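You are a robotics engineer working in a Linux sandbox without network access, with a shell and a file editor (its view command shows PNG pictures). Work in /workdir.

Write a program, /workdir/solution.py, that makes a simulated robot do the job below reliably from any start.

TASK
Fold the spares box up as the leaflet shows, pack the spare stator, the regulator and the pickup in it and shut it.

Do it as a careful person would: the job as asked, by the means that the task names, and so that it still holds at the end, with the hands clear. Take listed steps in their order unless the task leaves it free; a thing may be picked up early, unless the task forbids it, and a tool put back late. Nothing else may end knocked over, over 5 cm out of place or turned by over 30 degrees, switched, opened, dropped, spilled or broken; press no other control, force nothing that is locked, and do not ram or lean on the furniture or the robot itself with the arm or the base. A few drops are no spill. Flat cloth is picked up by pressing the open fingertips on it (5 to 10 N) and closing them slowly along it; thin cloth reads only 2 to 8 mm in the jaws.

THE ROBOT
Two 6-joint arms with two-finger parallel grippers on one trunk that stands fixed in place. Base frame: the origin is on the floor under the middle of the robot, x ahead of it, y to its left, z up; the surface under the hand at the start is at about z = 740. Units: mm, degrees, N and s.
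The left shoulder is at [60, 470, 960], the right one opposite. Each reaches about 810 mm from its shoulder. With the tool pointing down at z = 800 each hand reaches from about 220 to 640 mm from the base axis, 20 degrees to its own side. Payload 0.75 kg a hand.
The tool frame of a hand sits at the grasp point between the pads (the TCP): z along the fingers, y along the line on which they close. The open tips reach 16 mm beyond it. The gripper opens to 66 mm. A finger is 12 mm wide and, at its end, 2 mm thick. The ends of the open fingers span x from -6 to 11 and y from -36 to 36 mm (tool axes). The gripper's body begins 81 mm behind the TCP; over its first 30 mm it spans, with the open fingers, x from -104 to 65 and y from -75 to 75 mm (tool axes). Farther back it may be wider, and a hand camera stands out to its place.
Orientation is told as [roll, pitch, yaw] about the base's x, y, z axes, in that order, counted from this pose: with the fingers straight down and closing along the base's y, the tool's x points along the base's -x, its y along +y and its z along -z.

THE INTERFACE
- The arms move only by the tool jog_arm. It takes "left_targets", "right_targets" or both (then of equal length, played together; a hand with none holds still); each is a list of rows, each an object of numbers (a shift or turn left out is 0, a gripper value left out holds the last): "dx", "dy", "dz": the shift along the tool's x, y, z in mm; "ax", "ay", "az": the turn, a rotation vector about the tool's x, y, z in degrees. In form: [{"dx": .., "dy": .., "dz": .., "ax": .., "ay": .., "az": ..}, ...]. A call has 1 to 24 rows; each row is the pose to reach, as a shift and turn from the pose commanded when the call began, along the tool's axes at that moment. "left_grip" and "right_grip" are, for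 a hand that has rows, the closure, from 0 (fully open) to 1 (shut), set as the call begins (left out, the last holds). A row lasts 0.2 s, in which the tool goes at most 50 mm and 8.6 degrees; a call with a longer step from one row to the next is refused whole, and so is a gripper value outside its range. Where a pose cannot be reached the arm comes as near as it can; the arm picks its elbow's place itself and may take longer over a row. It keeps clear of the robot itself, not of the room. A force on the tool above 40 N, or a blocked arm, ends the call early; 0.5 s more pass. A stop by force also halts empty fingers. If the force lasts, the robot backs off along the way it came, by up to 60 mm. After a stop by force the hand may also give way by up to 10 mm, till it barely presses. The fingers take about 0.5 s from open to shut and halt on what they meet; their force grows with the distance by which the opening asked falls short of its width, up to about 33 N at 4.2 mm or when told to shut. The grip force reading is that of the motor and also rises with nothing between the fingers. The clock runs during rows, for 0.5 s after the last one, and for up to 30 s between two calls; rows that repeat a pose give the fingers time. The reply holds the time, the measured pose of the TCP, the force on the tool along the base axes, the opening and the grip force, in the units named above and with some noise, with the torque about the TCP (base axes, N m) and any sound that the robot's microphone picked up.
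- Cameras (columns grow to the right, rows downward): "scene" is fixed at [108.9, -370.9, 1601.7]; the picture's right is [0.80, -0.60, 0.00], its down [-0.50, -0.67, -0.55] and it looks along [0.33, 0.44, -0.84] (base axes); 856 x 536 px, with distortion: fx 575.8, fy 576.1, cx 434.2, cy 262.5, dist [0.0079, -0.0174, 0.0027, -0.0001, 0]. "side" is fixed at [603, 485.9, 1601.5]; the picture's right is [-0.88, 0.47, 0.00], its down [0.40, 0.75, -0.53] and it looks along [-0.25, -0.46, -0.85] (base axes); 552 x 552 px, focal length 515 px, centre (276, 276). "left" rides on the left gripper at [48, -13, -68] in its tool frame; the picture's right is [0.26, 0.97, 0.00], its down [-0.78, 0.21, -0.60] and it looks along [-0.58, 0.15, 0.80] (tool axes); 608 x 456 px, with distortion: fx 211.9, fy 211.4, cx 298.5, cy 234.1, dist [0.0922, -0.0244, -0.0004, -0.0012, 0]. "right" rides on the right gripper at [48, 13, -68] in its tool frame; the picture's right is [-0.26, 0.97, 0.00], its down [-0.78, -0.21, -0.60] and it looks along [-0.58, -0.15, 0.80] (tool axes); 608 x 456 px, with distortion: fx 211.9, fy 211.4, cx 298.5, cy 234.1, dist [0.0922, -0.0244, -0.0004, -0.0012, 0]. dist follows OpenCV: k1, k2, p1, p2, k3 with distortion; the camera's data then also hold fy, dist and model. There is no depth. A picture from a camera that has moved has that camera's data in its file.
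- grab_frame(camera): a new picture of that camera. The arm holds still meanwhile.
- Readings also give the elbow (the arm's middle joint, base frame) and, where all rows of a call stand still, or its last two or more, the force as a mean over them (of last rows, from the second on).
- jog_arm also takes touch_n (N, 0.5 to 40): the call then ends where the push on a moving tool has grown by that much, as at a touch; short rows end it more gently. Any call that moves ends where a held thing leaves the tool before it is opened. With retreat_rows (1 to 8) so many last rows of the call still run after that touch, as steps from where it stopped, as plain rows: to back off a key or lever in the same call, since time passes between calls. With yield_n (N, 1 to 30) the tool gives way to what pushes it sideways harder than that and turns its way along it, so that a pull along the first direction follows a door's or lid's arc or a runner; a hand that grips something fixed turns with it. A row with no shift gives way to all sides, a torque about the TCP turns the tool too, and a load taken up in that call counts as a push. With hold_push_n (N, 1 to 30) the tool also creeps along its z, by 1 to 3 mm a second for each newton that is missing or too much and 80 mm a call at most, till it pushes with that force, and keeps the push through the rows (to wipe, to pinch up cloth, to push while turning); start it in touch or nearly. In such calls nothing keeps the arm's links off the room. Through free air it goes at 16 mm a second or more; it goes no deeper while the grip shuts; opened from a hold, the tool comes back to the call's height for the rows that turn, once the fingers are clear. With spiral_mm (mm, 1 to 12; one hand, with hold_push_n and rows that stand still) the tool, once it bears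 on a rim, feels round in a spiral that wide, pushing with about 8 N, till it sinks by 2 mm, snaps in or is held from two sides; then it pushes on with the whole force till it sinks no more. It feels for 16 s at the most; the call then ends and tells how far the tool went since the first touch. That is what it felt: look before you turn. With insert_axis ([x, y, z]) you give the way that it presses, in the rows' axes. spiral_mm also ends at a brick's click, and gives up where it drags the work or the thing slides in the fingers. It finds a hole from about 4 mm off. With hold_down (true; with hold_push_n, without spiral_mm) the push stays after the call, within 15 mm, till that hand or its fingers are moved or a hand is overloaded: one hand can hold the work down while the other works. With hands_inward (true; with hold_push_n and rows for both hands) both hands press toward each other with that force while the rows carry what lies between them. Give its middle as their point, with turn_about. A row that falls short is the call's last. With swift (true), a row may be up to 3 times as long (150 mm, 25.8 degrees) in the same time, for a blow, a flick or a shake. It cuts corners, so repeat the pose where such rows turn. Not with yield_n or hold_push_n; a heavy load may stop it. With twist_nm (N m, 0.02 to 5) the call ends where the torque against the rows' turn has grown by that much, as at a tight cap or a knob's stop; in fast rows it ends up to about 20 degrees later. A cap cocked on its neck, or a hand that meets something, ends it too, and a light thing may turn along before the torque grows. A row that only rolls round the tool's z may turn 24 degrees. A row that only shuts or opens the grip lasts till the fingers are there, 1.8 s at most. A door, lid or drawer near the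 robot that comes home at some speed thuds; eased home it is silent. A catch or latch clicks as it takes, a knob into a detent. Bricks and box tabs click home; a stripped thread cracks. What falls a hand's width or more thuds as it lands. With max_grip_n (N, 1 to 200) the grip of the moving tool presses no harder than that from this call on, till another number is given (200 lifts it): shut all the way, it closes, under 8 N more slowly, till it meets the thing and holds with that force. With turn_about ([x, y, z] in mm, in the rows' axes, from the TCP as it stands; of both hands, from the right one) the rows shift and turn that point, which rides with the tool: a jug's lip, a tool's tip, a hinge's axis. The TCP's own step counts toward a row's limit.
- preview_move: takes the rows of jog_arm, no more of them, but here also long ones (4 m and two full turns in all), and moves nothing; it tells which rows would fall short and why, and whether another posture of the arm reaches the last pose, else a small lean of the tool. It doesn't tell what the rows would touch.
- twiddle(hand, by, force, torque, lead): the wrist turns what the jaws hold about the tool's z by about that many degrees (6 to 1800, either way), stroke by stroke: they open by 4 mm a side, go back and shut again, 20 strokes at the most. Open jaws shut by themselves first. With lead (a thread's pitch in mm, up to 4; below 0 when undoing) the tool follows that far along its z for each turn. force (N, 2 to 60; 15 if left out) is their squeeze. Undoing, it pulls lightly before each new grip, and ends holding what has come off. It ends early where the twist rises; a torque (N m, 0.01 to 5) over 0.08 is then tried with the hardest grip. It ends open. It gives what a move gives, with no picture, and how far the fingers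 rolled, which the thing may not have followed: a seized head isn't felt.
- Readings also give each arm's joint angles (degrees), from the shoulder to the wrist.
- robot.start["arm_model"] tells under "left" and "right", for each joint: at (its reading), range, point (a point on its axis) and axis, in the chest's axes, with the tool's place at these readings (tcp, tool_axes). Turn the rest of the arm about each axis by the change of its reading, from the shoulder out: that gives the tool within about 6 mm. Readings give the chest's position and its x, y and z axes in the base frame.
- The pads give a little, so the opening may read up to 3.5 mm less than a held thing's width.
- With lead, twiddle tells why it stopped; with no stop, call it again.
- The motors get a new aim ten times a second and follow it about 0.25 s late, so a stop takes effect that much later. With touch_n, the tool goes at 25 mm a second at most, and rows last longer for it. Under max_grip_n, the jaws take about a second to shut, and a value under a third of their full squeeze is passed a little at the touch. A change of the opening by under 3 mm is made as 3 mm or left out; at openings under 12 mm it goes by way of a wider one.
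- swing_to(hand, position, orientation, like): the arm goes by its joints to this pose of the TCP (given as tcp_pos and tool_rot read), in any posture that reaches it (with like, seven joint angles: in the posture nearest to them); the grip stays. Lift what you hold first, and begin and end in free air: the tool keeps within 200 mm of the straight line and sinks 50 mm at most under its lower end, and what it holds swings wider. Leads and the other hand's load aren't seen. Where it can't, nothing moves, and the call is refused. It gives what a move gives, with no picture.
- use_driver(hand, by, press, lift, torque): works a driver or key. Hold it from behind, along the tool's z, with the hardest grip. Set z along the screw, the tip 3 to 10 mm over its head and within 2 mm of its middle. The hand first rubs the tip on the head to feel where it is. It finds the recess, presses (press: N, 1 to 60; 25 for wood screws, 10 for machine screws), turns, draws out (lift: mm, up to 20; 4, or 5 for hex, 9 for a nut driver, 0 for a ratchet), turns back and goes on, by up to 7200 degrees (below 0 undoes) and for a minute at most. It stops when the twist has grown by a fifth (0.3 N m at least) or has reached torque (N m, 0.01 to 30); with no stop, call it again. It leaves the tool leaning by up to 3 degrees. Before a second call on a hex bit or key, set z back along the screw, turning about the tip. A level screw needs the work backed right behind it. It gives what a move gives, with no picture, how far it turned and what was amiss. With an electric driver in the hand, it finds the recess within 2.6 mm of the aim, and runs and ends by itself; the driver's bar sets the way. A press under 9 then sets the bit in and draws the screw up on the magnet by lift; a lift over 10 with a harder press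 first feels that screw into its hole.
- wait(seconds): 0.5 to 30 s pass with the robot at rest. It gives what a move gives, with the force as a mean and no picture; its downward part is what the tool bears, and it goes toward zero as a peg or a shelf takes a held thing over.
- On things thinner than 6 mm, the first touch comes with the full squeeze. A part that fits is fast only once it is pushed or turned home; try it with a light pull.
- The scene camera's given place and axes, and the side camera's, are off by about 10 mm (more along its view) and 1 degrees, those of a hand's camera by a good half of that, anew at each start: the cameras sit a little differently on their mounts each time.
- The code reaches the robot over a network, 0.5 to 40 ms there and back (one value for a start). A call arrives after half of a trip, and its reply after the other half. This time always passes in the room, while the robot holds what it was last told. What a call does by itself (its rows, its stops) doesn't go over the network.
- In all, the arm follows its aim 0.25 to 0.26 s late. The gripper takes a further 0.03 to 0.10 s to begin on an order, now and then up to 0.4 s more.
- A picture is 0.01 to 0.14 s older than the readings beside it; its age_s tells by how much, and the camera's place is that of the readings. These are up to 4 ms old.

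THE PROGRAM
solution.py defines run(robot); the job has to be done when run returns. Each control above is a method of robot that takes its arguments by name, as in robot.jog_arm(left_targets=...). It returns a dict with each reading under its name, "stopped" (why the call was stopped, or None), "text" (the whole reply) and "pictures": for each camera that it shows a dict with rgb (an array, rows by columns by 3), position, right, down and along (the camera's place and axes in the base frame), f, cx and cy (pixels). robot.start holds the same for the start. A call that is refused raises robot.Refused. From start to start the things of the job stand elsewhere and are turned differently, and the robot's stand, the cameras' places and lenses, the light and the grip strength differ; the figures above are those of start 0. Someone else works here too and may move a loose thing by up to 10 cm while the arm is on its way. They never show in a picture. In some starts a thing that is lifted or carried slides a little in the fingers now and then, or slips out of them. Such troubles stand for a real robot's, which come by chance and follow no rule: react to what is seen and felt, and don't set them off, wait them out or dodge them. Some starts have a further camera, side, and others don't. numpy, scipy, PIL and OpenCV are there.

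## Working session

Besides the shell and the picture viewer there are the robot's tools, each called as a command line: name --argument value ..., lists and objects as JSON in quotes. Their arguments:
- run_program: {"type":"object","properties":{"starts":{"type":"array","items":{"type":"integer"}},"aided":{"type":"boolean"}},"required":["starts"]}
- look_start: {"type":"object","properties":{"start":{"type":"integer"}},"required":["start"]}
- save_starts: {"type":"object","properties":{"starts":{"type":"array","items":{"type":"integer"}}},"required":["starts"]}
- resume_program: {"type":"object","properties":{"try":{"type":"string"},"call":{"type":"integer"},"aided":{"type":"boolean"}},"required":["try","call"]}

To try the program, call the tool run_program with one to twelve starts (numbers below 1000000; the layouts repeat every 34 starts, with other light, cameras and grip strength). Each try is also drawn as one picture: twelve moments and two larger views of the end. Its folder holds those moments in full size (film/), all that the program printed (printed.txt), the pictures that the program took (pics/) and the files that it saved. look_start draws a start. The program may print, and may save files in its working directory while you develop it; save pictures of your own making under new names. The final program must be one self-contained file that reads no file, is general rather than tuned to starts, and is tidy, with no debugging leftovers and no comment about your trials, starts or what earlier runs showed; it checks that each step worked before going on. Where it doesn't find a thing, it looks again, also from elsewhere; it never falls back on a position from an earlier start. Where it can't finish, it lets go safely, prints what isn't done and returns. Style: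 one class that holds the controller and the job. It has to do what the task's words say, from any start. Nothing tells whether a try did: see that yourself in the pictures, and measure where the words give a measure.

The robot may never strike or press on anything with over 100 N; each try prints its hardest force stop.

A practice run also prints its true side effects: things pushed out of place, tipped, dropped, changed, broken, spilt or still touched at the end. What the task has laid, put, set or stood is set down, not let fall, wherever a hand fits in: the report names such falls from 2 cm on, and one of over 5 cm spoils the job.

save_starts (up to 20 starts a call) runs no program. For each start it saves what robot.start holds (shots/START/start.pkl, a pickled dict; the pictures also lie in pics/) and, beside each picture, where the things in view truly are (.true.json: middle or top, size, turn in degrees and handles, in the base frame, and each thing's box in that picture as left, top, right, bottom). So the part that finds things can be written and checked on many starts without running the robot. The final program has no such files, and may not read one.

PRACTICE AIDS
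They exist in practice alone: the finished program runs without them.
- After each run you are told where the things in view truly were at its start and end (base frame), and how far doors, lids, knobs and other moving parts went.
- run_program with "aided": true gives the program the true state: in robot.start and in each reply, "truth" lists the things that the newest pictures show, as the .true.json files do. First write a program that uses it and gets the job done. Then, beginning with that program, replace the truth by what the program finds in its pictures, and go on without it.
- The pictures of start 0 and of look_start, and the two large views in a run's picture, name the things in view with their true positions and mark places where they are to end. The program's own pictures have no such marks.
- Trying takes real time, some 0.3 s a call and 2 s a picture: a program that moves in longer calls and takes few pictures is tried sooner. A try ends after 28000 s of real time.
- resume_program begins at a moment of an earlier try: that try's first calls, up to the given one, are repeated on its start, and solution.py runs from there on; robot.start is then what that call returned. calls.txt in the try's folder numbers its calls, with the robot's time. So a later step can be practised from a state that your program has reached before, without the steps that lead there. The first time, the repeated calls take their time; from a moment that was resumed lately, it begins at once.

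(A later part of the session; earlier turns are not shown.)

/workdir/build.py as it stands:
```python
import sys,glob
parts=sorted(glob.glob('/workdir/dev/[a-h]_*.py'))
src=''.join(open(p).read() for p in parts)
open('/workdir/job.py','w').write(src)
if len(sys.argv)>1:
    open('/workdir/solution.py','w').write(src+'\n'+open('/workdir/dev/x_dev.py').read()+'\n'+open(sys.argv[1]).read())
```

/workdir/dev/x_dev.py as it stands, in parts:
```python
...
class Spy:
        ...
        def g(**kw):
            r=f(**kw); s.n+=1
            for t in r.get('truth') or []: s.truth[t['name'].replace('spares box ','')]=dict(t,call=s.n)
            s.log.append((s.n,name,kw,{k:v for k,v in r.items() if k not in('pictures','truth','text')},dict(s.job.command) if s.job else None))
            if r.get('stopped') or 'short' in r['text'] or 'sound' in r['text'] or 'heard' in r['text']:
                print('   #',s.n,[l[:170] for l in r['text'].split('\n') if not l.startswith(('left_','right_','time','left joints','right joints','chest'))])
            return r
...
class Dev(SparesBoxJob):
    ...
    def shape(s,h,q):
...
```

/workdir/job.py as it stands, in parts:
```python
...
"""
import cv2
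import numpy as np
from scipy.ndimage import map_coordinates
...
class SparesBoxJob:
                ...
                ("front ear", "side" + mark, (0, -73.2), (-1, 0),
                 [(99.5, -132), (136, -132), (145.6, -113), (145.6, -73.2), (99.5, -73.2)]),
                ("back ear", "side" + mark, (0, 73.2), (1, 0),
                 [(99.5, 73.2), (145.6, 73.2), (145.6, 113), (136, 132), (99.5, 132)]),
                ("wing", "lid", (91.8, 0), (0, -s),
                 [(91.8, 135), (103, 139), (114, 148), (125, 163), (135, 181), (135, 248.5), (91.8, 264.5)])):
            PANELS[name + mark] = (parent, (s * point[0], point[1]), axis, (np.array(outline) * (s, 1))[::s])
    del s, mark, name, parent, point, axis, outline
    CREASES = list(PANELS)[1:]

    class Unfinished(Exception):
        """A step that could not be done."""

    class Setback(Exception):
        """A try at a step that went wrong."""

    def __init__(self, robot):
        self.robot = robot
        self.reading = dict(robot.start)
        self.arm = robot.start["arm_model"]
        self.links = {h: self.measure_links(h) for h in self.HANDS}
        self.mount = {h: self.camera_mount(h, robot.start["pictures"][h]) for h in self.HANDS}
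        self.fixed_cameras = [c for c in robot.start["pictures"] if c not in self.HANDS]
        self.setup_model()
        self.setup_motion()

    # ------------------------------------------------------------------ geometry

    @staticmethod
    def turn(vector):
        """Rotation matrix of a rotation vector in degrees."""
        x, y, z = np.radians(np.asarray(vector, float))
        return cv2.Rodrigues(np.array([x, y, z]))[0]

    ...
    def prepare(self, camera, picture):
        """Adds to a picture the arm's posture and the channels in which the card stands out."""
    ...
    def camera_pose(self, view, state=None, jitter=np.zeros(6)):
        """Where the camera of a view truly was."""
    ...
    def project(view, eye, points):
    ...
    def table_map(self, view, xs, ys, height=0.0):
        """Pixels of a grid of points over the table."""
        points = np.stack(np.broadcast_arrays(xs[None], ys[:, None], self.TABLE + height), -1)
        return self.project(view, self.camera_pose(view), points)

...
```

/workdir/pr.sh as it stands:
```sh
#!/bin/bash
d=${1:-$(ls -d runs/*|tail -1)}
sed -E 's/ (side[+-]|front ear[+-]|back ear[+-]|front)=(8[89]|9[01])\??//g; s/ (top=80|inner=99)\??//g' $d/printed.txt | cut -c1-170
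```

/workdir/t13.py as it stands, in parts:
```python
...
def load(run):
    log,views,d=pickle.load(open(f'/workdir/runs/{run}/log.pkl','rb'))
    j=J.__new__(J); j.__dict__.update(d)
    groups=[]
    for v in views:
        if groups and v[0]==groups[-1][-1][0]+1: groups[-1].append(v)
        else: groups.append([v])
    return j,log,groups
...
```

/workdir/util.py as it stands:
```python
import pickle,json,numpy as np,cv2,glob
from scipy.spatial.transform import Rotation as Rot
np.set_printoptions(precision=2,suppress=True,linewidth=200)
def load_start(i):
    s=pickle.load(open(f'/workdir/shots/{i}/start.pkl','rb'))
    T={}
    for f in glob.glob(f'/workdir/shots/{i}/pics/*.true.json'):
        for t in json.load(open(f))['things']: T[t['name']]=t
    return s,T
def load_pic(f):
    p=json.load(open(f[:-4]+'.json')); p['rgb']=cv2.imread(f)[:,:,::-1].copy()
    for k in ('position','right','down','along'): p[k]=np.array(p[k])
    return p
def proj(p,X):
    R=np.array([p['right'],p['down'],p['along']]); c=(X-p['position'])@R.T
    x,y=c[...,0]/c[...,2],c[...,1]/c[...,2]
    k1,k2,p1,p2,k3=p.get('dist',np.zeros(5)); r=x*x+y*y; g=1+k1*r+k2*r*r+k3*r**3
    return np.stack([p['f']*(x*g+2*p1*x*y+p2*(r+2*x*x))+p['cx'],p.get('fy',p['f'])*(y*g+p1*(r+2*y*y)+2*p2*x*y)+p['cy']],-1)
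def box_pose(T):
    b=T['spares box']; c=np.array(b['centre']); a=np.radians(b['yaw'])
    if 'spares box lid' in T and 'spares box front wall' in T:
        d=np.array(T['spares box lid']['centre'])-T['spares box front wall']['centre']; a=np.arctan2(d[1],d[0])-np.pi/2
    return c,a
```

View /workdir/m2.png

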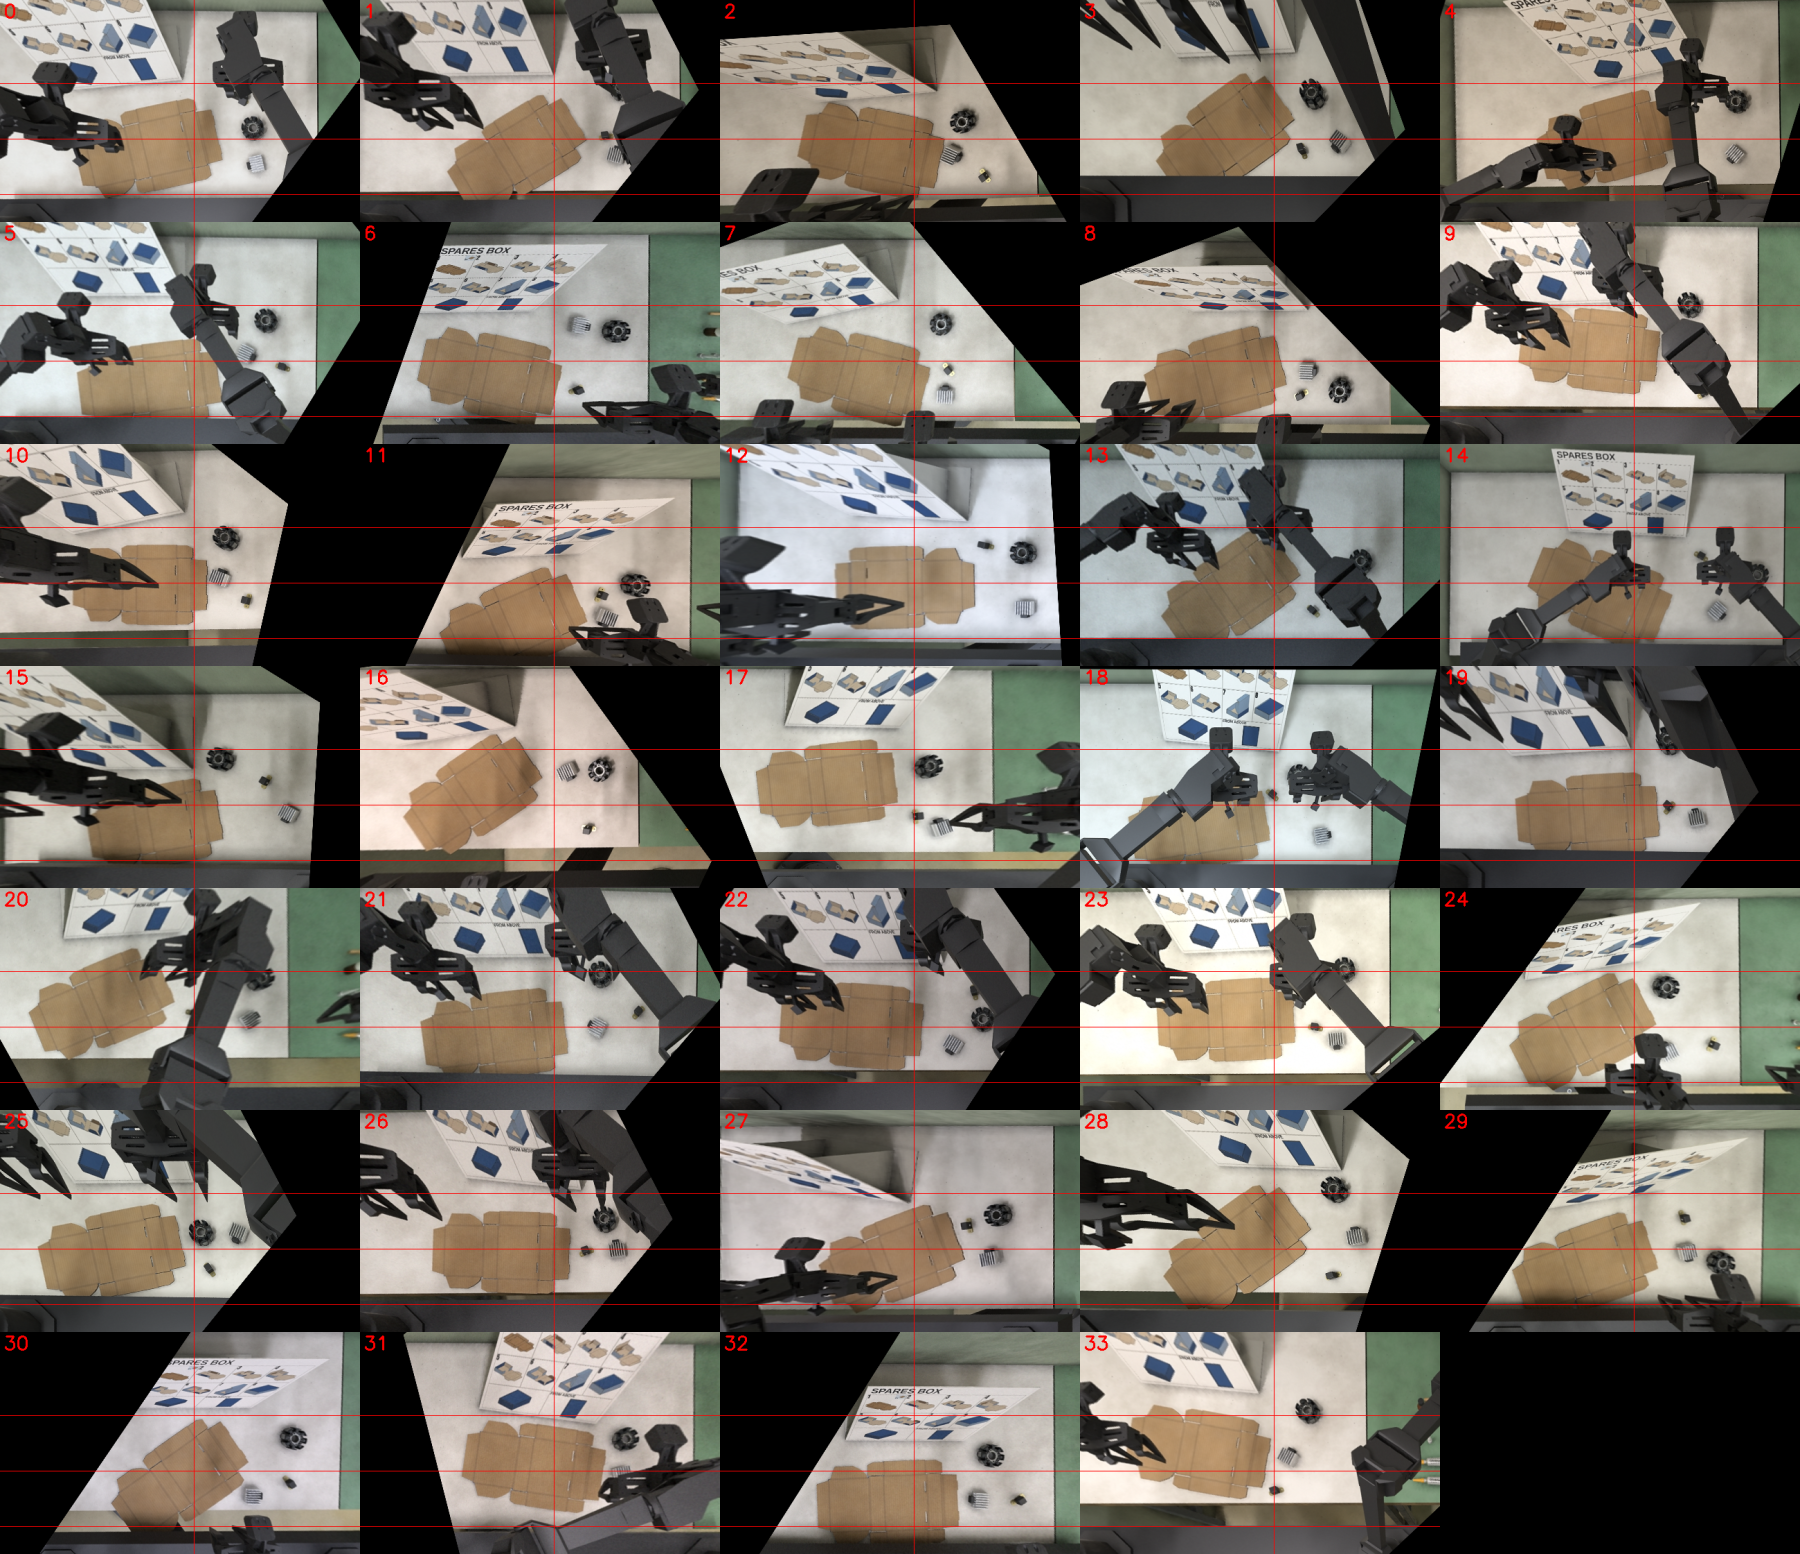

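View /workdir/m.png

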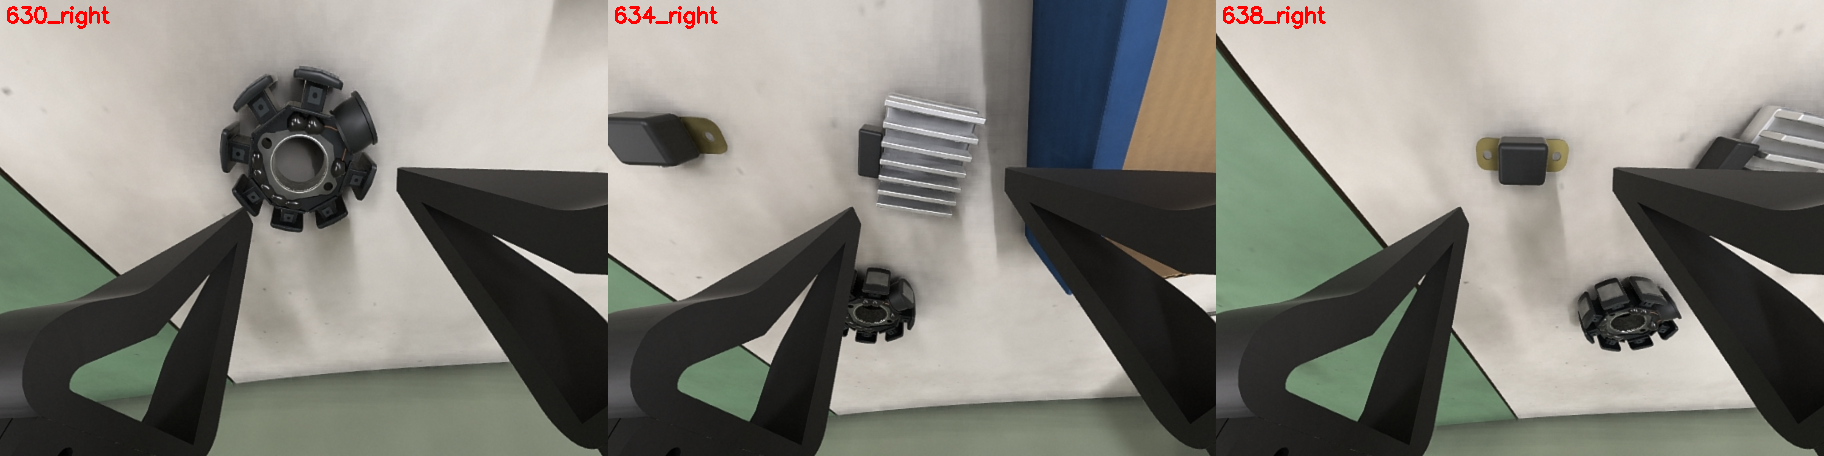

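```bash
cd /workdir; cat > t19.py <<'E'
import numpy as np,pickle,cv2,util
exec(open('job.py').read()); exec(open('dev/x_dev.py').read())
log,views,d=pickle.load(open('runs/039_start5/log.pkl','rb'))
j=Dev.__new__(Dev); j.__dict__.update(d)
ims=[]
for (n,v,st,cov,T,w),name in zip([x for x in views if x[0] in(630,634,638)],('spare stator','regulator','pickup')):
    j.state=st; t=T[name]; print(n,t); c=np.array(t['centre']); eye=j.camera_pose(v); print(eye[0]-c)
    R=j.turn([0,0,t['yaw']]); g=np.arange(-50,50,.2)
    row=[]
    for h in (2,t['size'][2]):
        P=np.stack(np.broadcast_arrays(g[None],-g[:,None],0),-1)@R.T+(c[0],c[1],740+h)
        px=j.project(v,eye,P).astype(np.float32); im=cv2.remap(v['rgb'][...,::-1].copy(),px[...,0],px[...,1],cv2.INTER_CUBIC)
        for k in range(0,500,50): im[k,::4]=im[::4,k]=(0,0,255)
        row.append(im)
    ims.append(np.vstack(row))
cv2.imwrite('m.png',np.hstack(ims))
E
python3 t19.py
```

```text
Traceback (most recent call last):
  File "/workdir/t19.py", line 16, in <module>
    cv2.imwrite('m.png',np.hstack(ims))
                        ~~~~~~~~~^^^^^
    return _nx.concatenate(arrs, 1, dtype=dtype, casting=casting)
           ~~~~~~~~~~~~~~~^^^^^^^^^^^^^^^^^^^^^^^^^^^^^^^^^^^^^^^
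ValueError: need at least one array to concatenate
```

View /workdir/m.png

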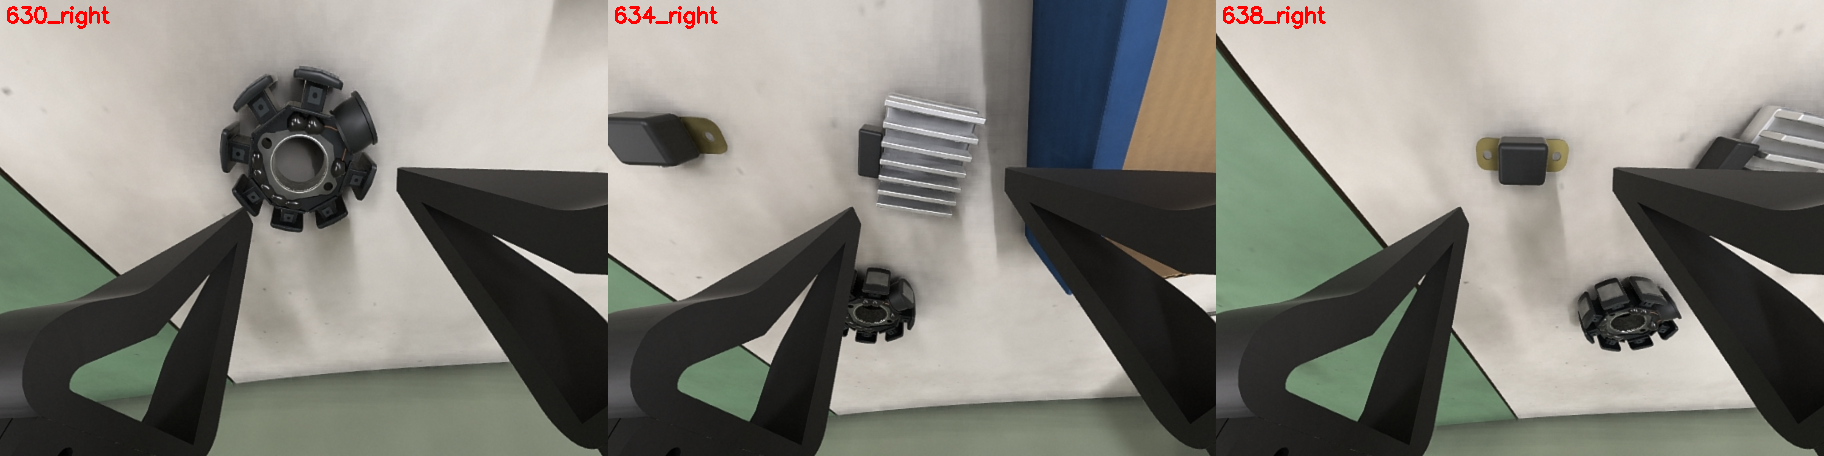

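```bash
cd /workdir; sed -i 's/\[x for x in views if x\[0\] in(630,634,638)\]/[x for x in views if x[1]["camera"]=="right" and x[4] and abs(x[1]["position"][2]-868)<12 and x[1]["position"][1]<-150][:3]/' t19.py; python3 t19.py
```

```text
570 {'name': 'spare stator', 'centre': [540.0, -284.0, 753.0], 'size': [80.0, 80.0, 26.0], 'yaw': 108.0, 'tilt': 0, 'foot_top_z': [740.0, 766.0], 'call': 570}
[-37.7   4.4 118.2]
574 {'name': 'regulator', 'centre': [420.0, -217.0, 751.0], 'size': [56.0, 58.0, 22.0], 'yaw': -24.0, 'tilt': 0, 'foot_top_z': [740.0, 761.0], 'call': 574}
[-37.    4.1 119.6]
578 {'name': 'pickup', 'centre': [379.0, -342.0, 750.0], 'size': [54.0, 22.0, 21.0], 'yaw': 74.0, 'tilt': 0, 'foot_top_z': [740.0, 761.0], 'call': 578}
[-38.    3.5 121.5]
```

View /workdir/m.png

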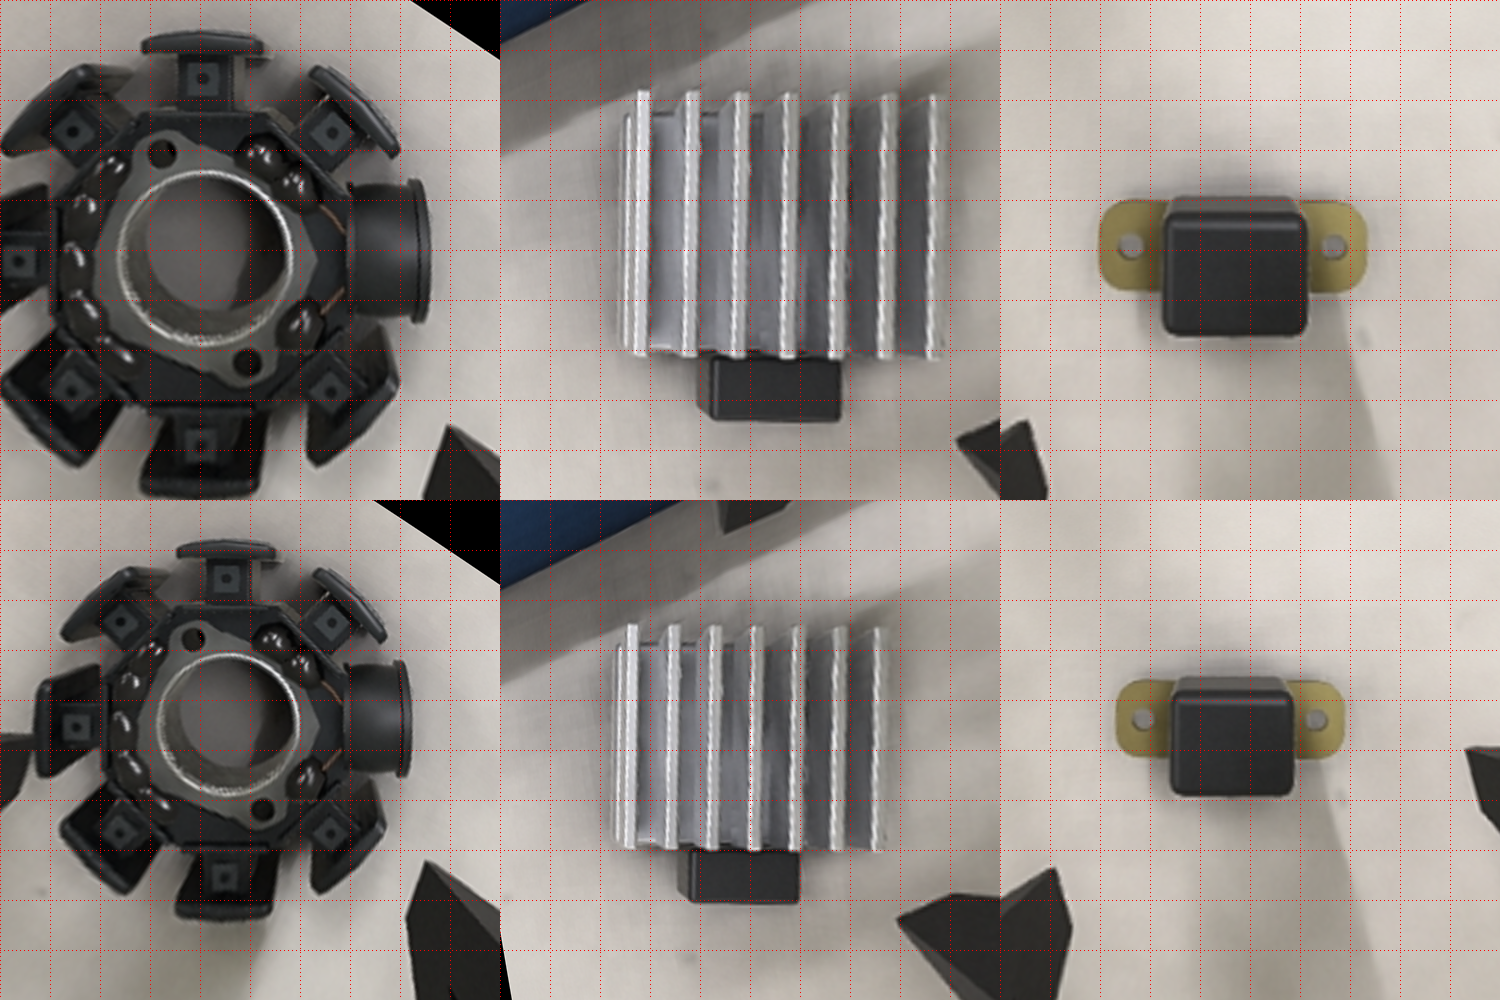

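```bash
cd /workdir; mkdir -p old; cp -r dev old/dev1; git init -q . 2>/dev/null; printf 'runs\nshots\npics\nstart0\n*.png\n*.pkl\nold\n__pycache__\n' > .gitignore; git add -A >/dev/null 2>&1; git -c user.name=a -c user.email=a@b commit -qm base 2>&1 | tail -1
cat > dev/cc_parts.py <<'E'

    # ------------------------------------------------------------------ seeing the parts and the table

    @classmethod
    def solids(cls, part):
        """A part as upright prisms, lowest first: outline, foot, top, and the colours of sides and top."""
        def block(x, y, width, depth):
            return np.array([(-1, -1), (1, -1), (1, 1), (-1, 1)]) * (width / 2, depth / 2) + (x, y)

        def disc(radius):
            return radius * np.array([cls.turn([0, 0, a])[:2, 0] for a in range(0, 360, 15)])

        if part == "stator":
            return [(disc(39), 2, 20, 0.25, 0.25), (disc(27), 20, 21, 0.13, 0.13),
                    (disc(16), 21, 22, 0.35, 0.35), (disc(12), 22, 22, 0.2, 0.2)]
        if part == "regulator":
            return ([(block(0, 5, 56, 44), 0, 8, 0.55, 0.45), (block(0, -23, 23, 12), 1, 15, 0.15, 0.15)]
                    + [(block(8.2 * k, 5.5, 2.5, 45), 8, 22, 0.5, 0.5) for k in range(-3, 4)]
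                    + [(block(8.2 * k, 5.5, 2.8, 45), 22, 22, 1.0, 1.0) for k in range(-3, 4)])
        brass = (0.62, 0.55, 0.15)
        return [(block(0, 0, 52, 18), 0, 2, brass, brass), (block(0, 0, 24, 22), 2, 21, 0.15, 0.15)]

    def clear_map(self, view, xs, ys, height):
        """A view's colours over a grid on the table, and where the view is clear of its own fingers."""
        pixels = self.table_map(view, xs, ys, height).astype(np.float32)
        valid = np.all((pixels > 1) & (pixels < np.array(view["light"].shape[::-1]) - 2), -1)
        if view["camera"] in self.HANDS:
            eye = self.camera_pose(view)
            points = np.stack(np.broadcast_arrays(xs[None], ys[:, None], self.TABLE + height), -1)
            rays = (points - eye[0]) @ eye[1]
            valid &= np.linalg.norm(rays[..., :2], axis=-1) < 1.8 * rays[..., 2]
            rays = rays @ self.mount[view["camera"]][1].T
            valid &= rays[..., 0] > -0.42 * rays[..., 2]
        return cv2.remap(view["colour"].astype(np.float32), pixels[..., 0], pixels[..., 1], cv2.INTER_LINEAR), valid

    def draw_part(self, part, yaw, eye, ground, half):
        """A part as a camera at eye, counted from the part's foot, maps it on the table in millimetres."""
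        image = np.tile(np.float32(ground), (4 * half + 1, 4 * half + 1, 1))
        for outline, foot, top, *colours in self.solids(part):
            outline = outline @ self.turn([0, 0, yaw])[:2, :2].T
            low, high = (eye[:2] + (outline - eye[:2]) * (eye[2] - 12) / (eye[2] - z) for z in (foot, top))
            for corners, colour in zip((np.r_[low, high], high), colours):
                hull = cv2.convexHull(np.round((corners + half) * 32).astype(np.int32))
                cv2.fillConvexPoly(image, hull, np.broadcast_to(colour, 3).tolist(), shift=4)
        return cv2.GaussianBlur(image, (0, 0), 1.2 + eye[2] / 200)[::2, ::2]

    def match_part(self, view, part, spot, reach):
        """The likeness, x, y and yaw of a part that lies within reach of a spot."""
        half = self.PARTS[part]["radius"] + 12
        grid = np.arange(-half - reach, half + reach + 1.0)
        image, valid = self.clear_map(view, spot[0] + grid, spot[1] + grid, 12)
        if valid[reach:-reach, reach:-reach].mean() < 0.8:
            return 0.0, *spot[:2], 0.0
        ground = np.median(image[valid & (image.mean(2) >= np.median(image[valid].mean(1)))], axis=0)
        image[~valid] = ground
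        eye = self.camera_pose(view)[0]

        def match(yaw, x, y):
            template = self.draw_part(part, yaw, eye - (x, y, self.TABLE), ground, half)
            _, score, _, (i, j) = cv2.minMaxLoc(cv2.matchTemplate(image, template, cv2.TM_CCOEFF_NORMED))
            return score, spot[0] + i - reach, spot[1] + j - reach, yaw

        best = max(match(yaw, *spot[:2]) for yaw in range(0, self.PARTS[part]["period"], 10))
        return max(match(best[3] + turn, *best[1:3]) for turn in range(-6, 7, 2))

    def spot_parts(self, views):
        """Finds the parts among the dark spots of some views. Returns for each the likeness, x, y and yaw."""
        xs, ys = np.arange(180, 720, 2.0), np.arange(-600, 350, 2.0)
        found = {part: [(0.0, 0.0, 0.0, 0.0)] for part in self.PARTS}
        for view in views:
            image, valid = self.clear_map(view, xs, ys, 12)
            dark = valid & (image.max(2) < 0.33) & (np.ptp(image, axis=2) < 0.13)
            dark = cv2.morphologyEx(dark.astype(np.uint8), cv2.MORPH_OPEN, np.ones((3, 3), np.uint8))
            _, _, stats, centres = cv2.connectedComponentsWithStats(dark)
            for area, (i, j) in zip(4 * stats[1:, cv2.CC_STAT_AREA], centres[1:]):
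                for part, facts in self.PARTS.items():
                    if facts["dark"][0] < area < facts["dark"][1]:
                        found[part].append(self.match_part(view, part, (xs[0] + 2 * i, ys[0] + 2 * j), 30))
        choices = itertools.product(*(sorted(matches)[-5:] + matches[:1] for matches in found.values()))
        apart = (c for c in choices if all(np.hypot(a[1] - b[1], a[2] - b[2]) > 45 or not a[0] * b[0]
                                           for a, b in itertools.combinations(c, 2)))
        return dict(zip(self.PARTS, max(apart, key=lambda choice: sum(match[0] ** 2 for match in choice))))
E
python3 - <<'E'
import re
p='/workdir/dev/a_head.py'; s=open(p).read()
s=s.replace('"""\nimport cv2','"""\nimport itertools\n\nimport cv2')
s=s.replace('''    CREASES = list(PANELS)[1:]
''','''    CREASES = list(PANELS)[1:]

    # Parts: outer radius, the turn after which they look the same, the range of their dark area;
    # the jaws' opening, the width that they then hold, the tips' height and the grip's distance from
    # the middle; their place in the box and the tool's yaw there.
    PARTS = {
        "stator": {"radius": 40, "period": 1, "dark": (1200, 9000), "open": 44, "held": (18, 34),
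                   "height": 9, "offset": 25, "goal": (-38, 2), "yaw": -90},
        "regulator": {"radius": 38, "period": 360, "dark": (60, 3000), "open": 66, "held": (48, 62),
                      "height": 6, "offset": 0, "goal": (46, 14), "yaw": 0},
        "pickup": {"radius": 28, "period": 180, "dark": (250, 2000), "open": 66, "held": (15, 58),
                   "height": 7, "offset": 0, "goal": (44, -38), "yaw": -90},
    }
''')
open(p,'w').write(s)
p='/workdir/build.py'; s=open(p).read()
s=s.replace("sorted(glob.glob('/workdir/dev/[a-h]_*.py'))","[f'/workdir/dev/{n}.py' for n in 'a_head b_motion c_vision cc_parts d_fold e_pack'.split()]")
open(p,'w').write(s)
E
python3 build.py
cat > t20.py <<'E'
from util import *
import job,time,sys
class R: pass
N={'stator':'spare stator','regulator':'regulator','pickup':'pickup'}
for i in range(34):
    s,T=load_start(i); r=R(); r.start=s; j=job.SparesBoxJob(r); t=time.time()
    V=[j.prepare(k,s['pictures'][k]) for k in ('scene','side','right')]
    f=j.spot_parts(V); o=''
    for k,m in f.items():
        c=T[N[k]]; p=max(j.PARTS[k]['period'],2); d=np.hypot(m[1]-c['centre'][0],m[2]-c['centre'][1])
        o+=f"  {m[0]:.2f} {d:4.0f}{'!' if d>45 else ' '}{(m[3]-c['yaw']+p/2)%p-p/2:4.0f} |"
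    print(i,o,round(time.time()-t,1))
E
python3 t20.py
```

```text
bash: line 141: git: command not found
0   0.91    8   -1 |  0.90   10    0 |  0.97    6    0 | 4.0
1   0.67  588!   0 |  0.74    2    5 |  0.76   28    2 | 5.7
2   0.94    2    0 |  0.71    8    0 |  0.96    3    0 | 6.3
3   0.82   32   -1 |  0.83    7   -1 |  0.96   26   -1 | 3.9
4   0.83   21   -1 |  0.92   17   -4 |  0.95   17    2 | 3.9
5   0.91   17    0 |  0.77   20    4 |  0.98   19    0 | 6.3
6   0.88    6    0 |  0.82  463!-165 |  0.97    2   -1 | 3.4
7   0.56  491!   0 |  0.68  612!-110 |  0.97   30    2 | 3.7
8   0.91    5   -1 |  0.82   16   -2 |  0.71  558!  58 | 5.0
9   0.86    9    0 |  0.61  172!  19 |  0.65  625! -63 | 6.1
10   0.91   12    0 |  0.78  163!   8 |  0.96    8    0 | 6.2
11   0.92    4    0 |  0.86   21   -1 |  0.97   20   -1 | 4.1
12   0.88    2    0 |  0.85   10   -1 |  0.96    4   -1 | 4.6
13   0.81   15   -1 |  0.84    7    0 |  0.91   11    7 | 3.8
14   0.84   25   -1 |  0.84    2    1 |  0.95    2    0 | 5.4
15   0.92   12    0 |  0.88   10    0 |  0.90   12   -2 | 3.8
16   0.90   31   -1 |  0.83   12   -1 |  0.95    3   -1 | 6.7
17   0.89   23   -1 |  0.84    7   -5 |  0.95   23    5 | 5.0
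18   0.85   11    0 |  0.89    6  -11 |  0.85    6    1 | 4.2
19   0.81    1   -1 |  0.84   22   -3 |  0.95    8   -1 | 3.3
20   0.89   18   -1 |  0.49  540!-145 |  0.79  545!  12 | 4.2
21   0.72   32   -1 |  0.74   27   -2 |  0.94   15   -1 | 6.5
22   0.91   14    0 |  0.82   10    1 |  0.95   20   -6 | 4.3
23   0.92    2    0 |  0.87    8    2 |  0.98   13    1 | 8.5
24   0.87   14    0 |  0.79  550!  55 |  0.96   20    0 | 3.2
25   0.88   19    0 |  0.74   14   -1 |  0.96   16   -1 | 5.3
26   0.89    4    0 |  0.77   10    0 |  0.96    9    0 | 2.9
27   0.87    5   -1 |  0.86    5   -1 |  0.98    6   -2 | 4.3
28   0.90    9   -1 |  0.83   19   43 |  0.96   11   -2 | 2.8
29   0.93   19   -1 |  0.87   19    0 |  0.98   19   -1 | 6.0
30   0.87   30    0 |  0.00  376!   1 |  0.97   37    4 | 2.0
31   0.92    9    0 |  0.85    6   -2 |  0.38  676!  51 | 3.6
32   0.89    6   -1 |  0.88   17   13 |  0.94   21   -6 | 3.3
33   0.92   24   -1 |  0.89   21    4 |  0.96   21    0 | 2.7
```

```bash
cd /workdir; ./pr.sh runs/033_start5 | head -40; ./pr.sh runs/029_start5 | tail -14; ./pr.sh runs/032_start5 | head -30; python3 - <<'E'
import pickle
log,views,d=pickle.load(open('/workdir/runs/033_start5/log.pkl','rb'))
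print({k for l in log for k in l[3]})
E
```

```text
H 382 shut right tip [ -1.6 -66.   18.8] miss [ 1.5 -6.  -2.9] F [-1.9 -0.4  3.2] w 21.0
H 383 8 right tip [ -1.7 -67.3  20. ] miss [ 1.6 -2.7 -2. ] F [2.  3.2 0.8] w 18.2
T 384  box [343.0, 25.0, 741.0] 4.0 0 top=88 inner=75 wing-=1?
H 385 14 right tip [ -1.5 -69.2  20.5] miss [ 1.4 -0.8 -2.5] F [1.2 2.1 1.6] w 14.4
T 386  box [343.0, 25.0, 741.0] 4.0 0 top=75 inner=96 wing-=1?
H 387 2 right tip [ -0.9 -69.1  19.9] miss [ 0.8 -0.9 -1.9] F [-4.5 -6.9  5.1] w 13.8
T 388  box [343.0, 25.0, 741.0] 4.0 0 top=75 inner=96 wing-=1?
   ! 389 ['right'] {'hands': 5}
H 389 -5 right tip [ -1.2 -68.8  19.3] miss [ 1.1 -1.1 -1.3] F [-3.4 -5.3  3.4] w 14.6
T 390  box [343.0, 25.0, 741.0] 4.0 0 top=72 inner=100 wing-=1?
H 391 8 right tip [ -0.7 -70.7  18.7] miss [ 0.7  0.7 -0.7] F [3.  3.3 2. ] w 9.4
T 392  box [343.0, 25.0, 741.0] 4.0 0 top=70 inner=110 wing-=1?
   ! 393 ['right'] {'hands': 6}
   # 393 ['heard: click, click']
H 393 -5 right tip [ -1.3 -71.5  18.1] miss [ 1.2  1.6 -0.1] F [-2.8 -7.4  4.2] w 9.0
T 394  box [343.0, 25.0, 741.0] 4.0 0 inner=101 wing-=1?
H 395 8 right tip [ -0.7 -70.6  17.1] miss [0.7 0.6 0.9] F [ 4.9  6.3 -1.9] w 9.8
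T 396  box [343.0, 25.0, 741.0] 4.0 0 inner=101 wing-=1?
   ! 397 ['right'] {'hands': 6}
H 397 -5 right tip [ -1.8 -71.6  16.6] miss [1.7 1.7 1.4] F [-5.8 -7.1  4. ] w 9.0
T 398  box [343.0, 25.0, 741.0] 4.0 0 inner=100 wing-=1?
H 399 0 right tip [ -1.7 -71.4  16.2] miss [1.6 1.4 1.9] F [ 3.   4.2 -1.9] w 8.5
T 400  box [343.0, 25.0, 741.0] 4.0 0 inner=100 wing-=1?
T 402  box [343.0, 25.0, 741.0] 4.0 0 wing-=1?
T 404  box [343.0, 25.0, 741.0] 4.0 0 wing-=1?
CK front 404 515.2
H 407 3 right tip [ -4.4 -76.1  52.2] miss [4.3 3.1 2.9] F [-1.9 -1.4  8.6] w 0.0
T 408  box [343.0, 25.0, 741.0] 4.0 0 wing-=1?
H 409 8 right tip [ -4.5 -76.   52. ] miss [4.4 3.  3. ] F [-1.8 -1.8 15.2] w 0.0
T 410  box [343.0, 25.0, 741.0] 4.0 0 wing-=1?
H 411 14 right tip [ -4.4 -76.   52. ] miss [4.4 3.  3.1] F [-2.5 -2.5 21.4] w 0.0
T 412  box [343.0, 25.0, 741.0] 4.0 0 wing-=1?
H 413 20 right tip [ -4.4 -75.8  51.8] miss [4.4 2.8 3.3] F [-1.8 -3.5 27.5] w 0.0
T 414  box [343.0, 25.0, 741.0] 4.0 0 wing-=1?
T 417  box [343.0, 25.0, 741.0] 4.0 0 wing-=1?
dragged [337.2  21.4   0.1]
L 313 697 0.72 [344.   22.8   2.3] [340.0, 25.0] 3.0 
L 321 255 0.73 [344.3  22.5   2.4] [340.0, 25.0] 3.0 front ear+=-33/-33.8/87.3
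H 326 gripped right tip [ 118.5 -108.1   38.5] miss [ 2.7 -0.1 -0.5] F [-2.6 -2.   0. ] w 2.2
H 328 165 [ 0.1 -0.2 -0.4] right tip [ 88.2 -32.9  39.5] miss [2.1 0.3 0.6] F [-8.2 -9.4  3.3] w 1.9
T 329  box [343.0, 25.0, 742.0] 4.0 0 side-=86? front ear-=86? front ear+=164 front=1 wing-=1
L 336 641 0.66 [346.4  23.1   3.2] [343.0, 25.0] 4.0 front ear+=94/87.2/88.4
CK ears 336 429.7
L 353 69 0.48 [344.8  20.3   3.4] [343.0, 22.0] 4.0 
H 358 edge right tip [  -2.1 -182.2   -0.1] miss [ 0.9 -0.2 -0.4] F [ -2.8 -15.    6.8] w 66.1
H 361 top right tip [  -9.4 -126.    83.7] miss [ 9.2 -6.6  7.2] F [-1.5 -5.1  0.4] w 65.9
T 362  box [343.0, 23.0, 741.0] 4.0 0 side-=86 front ear-=86 front ear+=87 front=41 top=28 inner=10 wing-=1?
L 367 502 0.59 [346.7  21.3   3.2] [343.0, 23.0] 4.0 front=19/14.1 top=1/11.7
CK ajar 367 477.4
H 373 behind right tip [  -1.4 -173.5   21.1] miss [ 1.3 -1.7 -0.8] F [-4.3 -7.3  3.7] w 0.0
H 376 32 right tip [ -6.5 -52.8  78.9] miss [ 6.5 -5.9 -0.3] F [-3.1 -6.3  4. ] w 39.8
H 377 64 right tip [ -6.6 -42.8  65.1] miss [ 6.6 -4.4  1.1] F [-2.6 -2.4  5.4] w 40.3
H 378 96 right tip [ -6.6 -43.8  45.1] miss [ 6.3 -0.3  4.5] F [0.4 1.5 6.4] w 40.8
H 379 128 right tip [ -6.3 -50.4  31.2] miss [ 5.8 -0.1  3.1] F [-2.2  3.6  7.8] w 41.1
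H 380 low right tip [ -0.7 -46.8  20.8] miss [ 0.5 -5.2 -4.5] F [-1.5 -0.8  5.4] w 40.5
T 381  box [343.0, 26.0, 741.0] 4.0 0 top=98 inner=50 wing-=1?
CK low 381 499.5
H 382 shut right tip [ -1.6 -66.1  18.7] miss [ 1.5 -5.9 -2.8] F [-1.4 -0.8  2.9] w 21.0
T 383  box [343.0, 25.0, 741.0] 4.0 0 top=96 inner=64 wing-=1?
H 384 8 right tip [ -1.4 -68.5  19.7] miss [ 1.3 -0.5 -1.7] F [1.4 1.5 1.3] w 15.5
T 385  box [343.0, 25.0, 741.0] 4.0 0 top=79 inner=89 wing-=1?
H 386 16 right tip [ -1.1 -69.   20.3] miss [ 1.1 -0.  -2.3] F [1.7 1.4 2.6] w 14.1
T 387  box [343.0, 25.0, 741.0] 4.0 0 top=70 inner=103 wing-=1?
H 388 4 right tip [ -1.1 -69.8  19.3] miss [ 1.   0.9 -1.3] F [-4.2 -7.5  6.5] w 11.8
T 389  box [343.0, 25.0, 741.0] 4.0 0 top=71 inner=103 wing-=1?
T 391  box [343.0, 25.0, 741.0] 4.0 0 top=71 inner=103 wing-=1?
T 393  box [343.0, 25.0, 741.0] 4.0 0 top=71 inner=103 wing-=1?
CK front 393 507.1
{'right_tool_rot', "right joints allow a turn about the tool's z of", 'right_torque', 'right_grasp_force', 'right_width', 'left_joint angles', 'left_mean force', 'left_width', 'taken', 'left_elbow', 'left_grasp_force', 'left_tool_rot', 'left_contact_force', 'right_elbow', 'stopped', 'left_torque', 'chest axes', 'right_joint angles', 'right_contact_force', 'time_s', 'right_tcp_pos', 'right_mean force', 'heard', 'chest position', 'left_tcp_pos'}
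```

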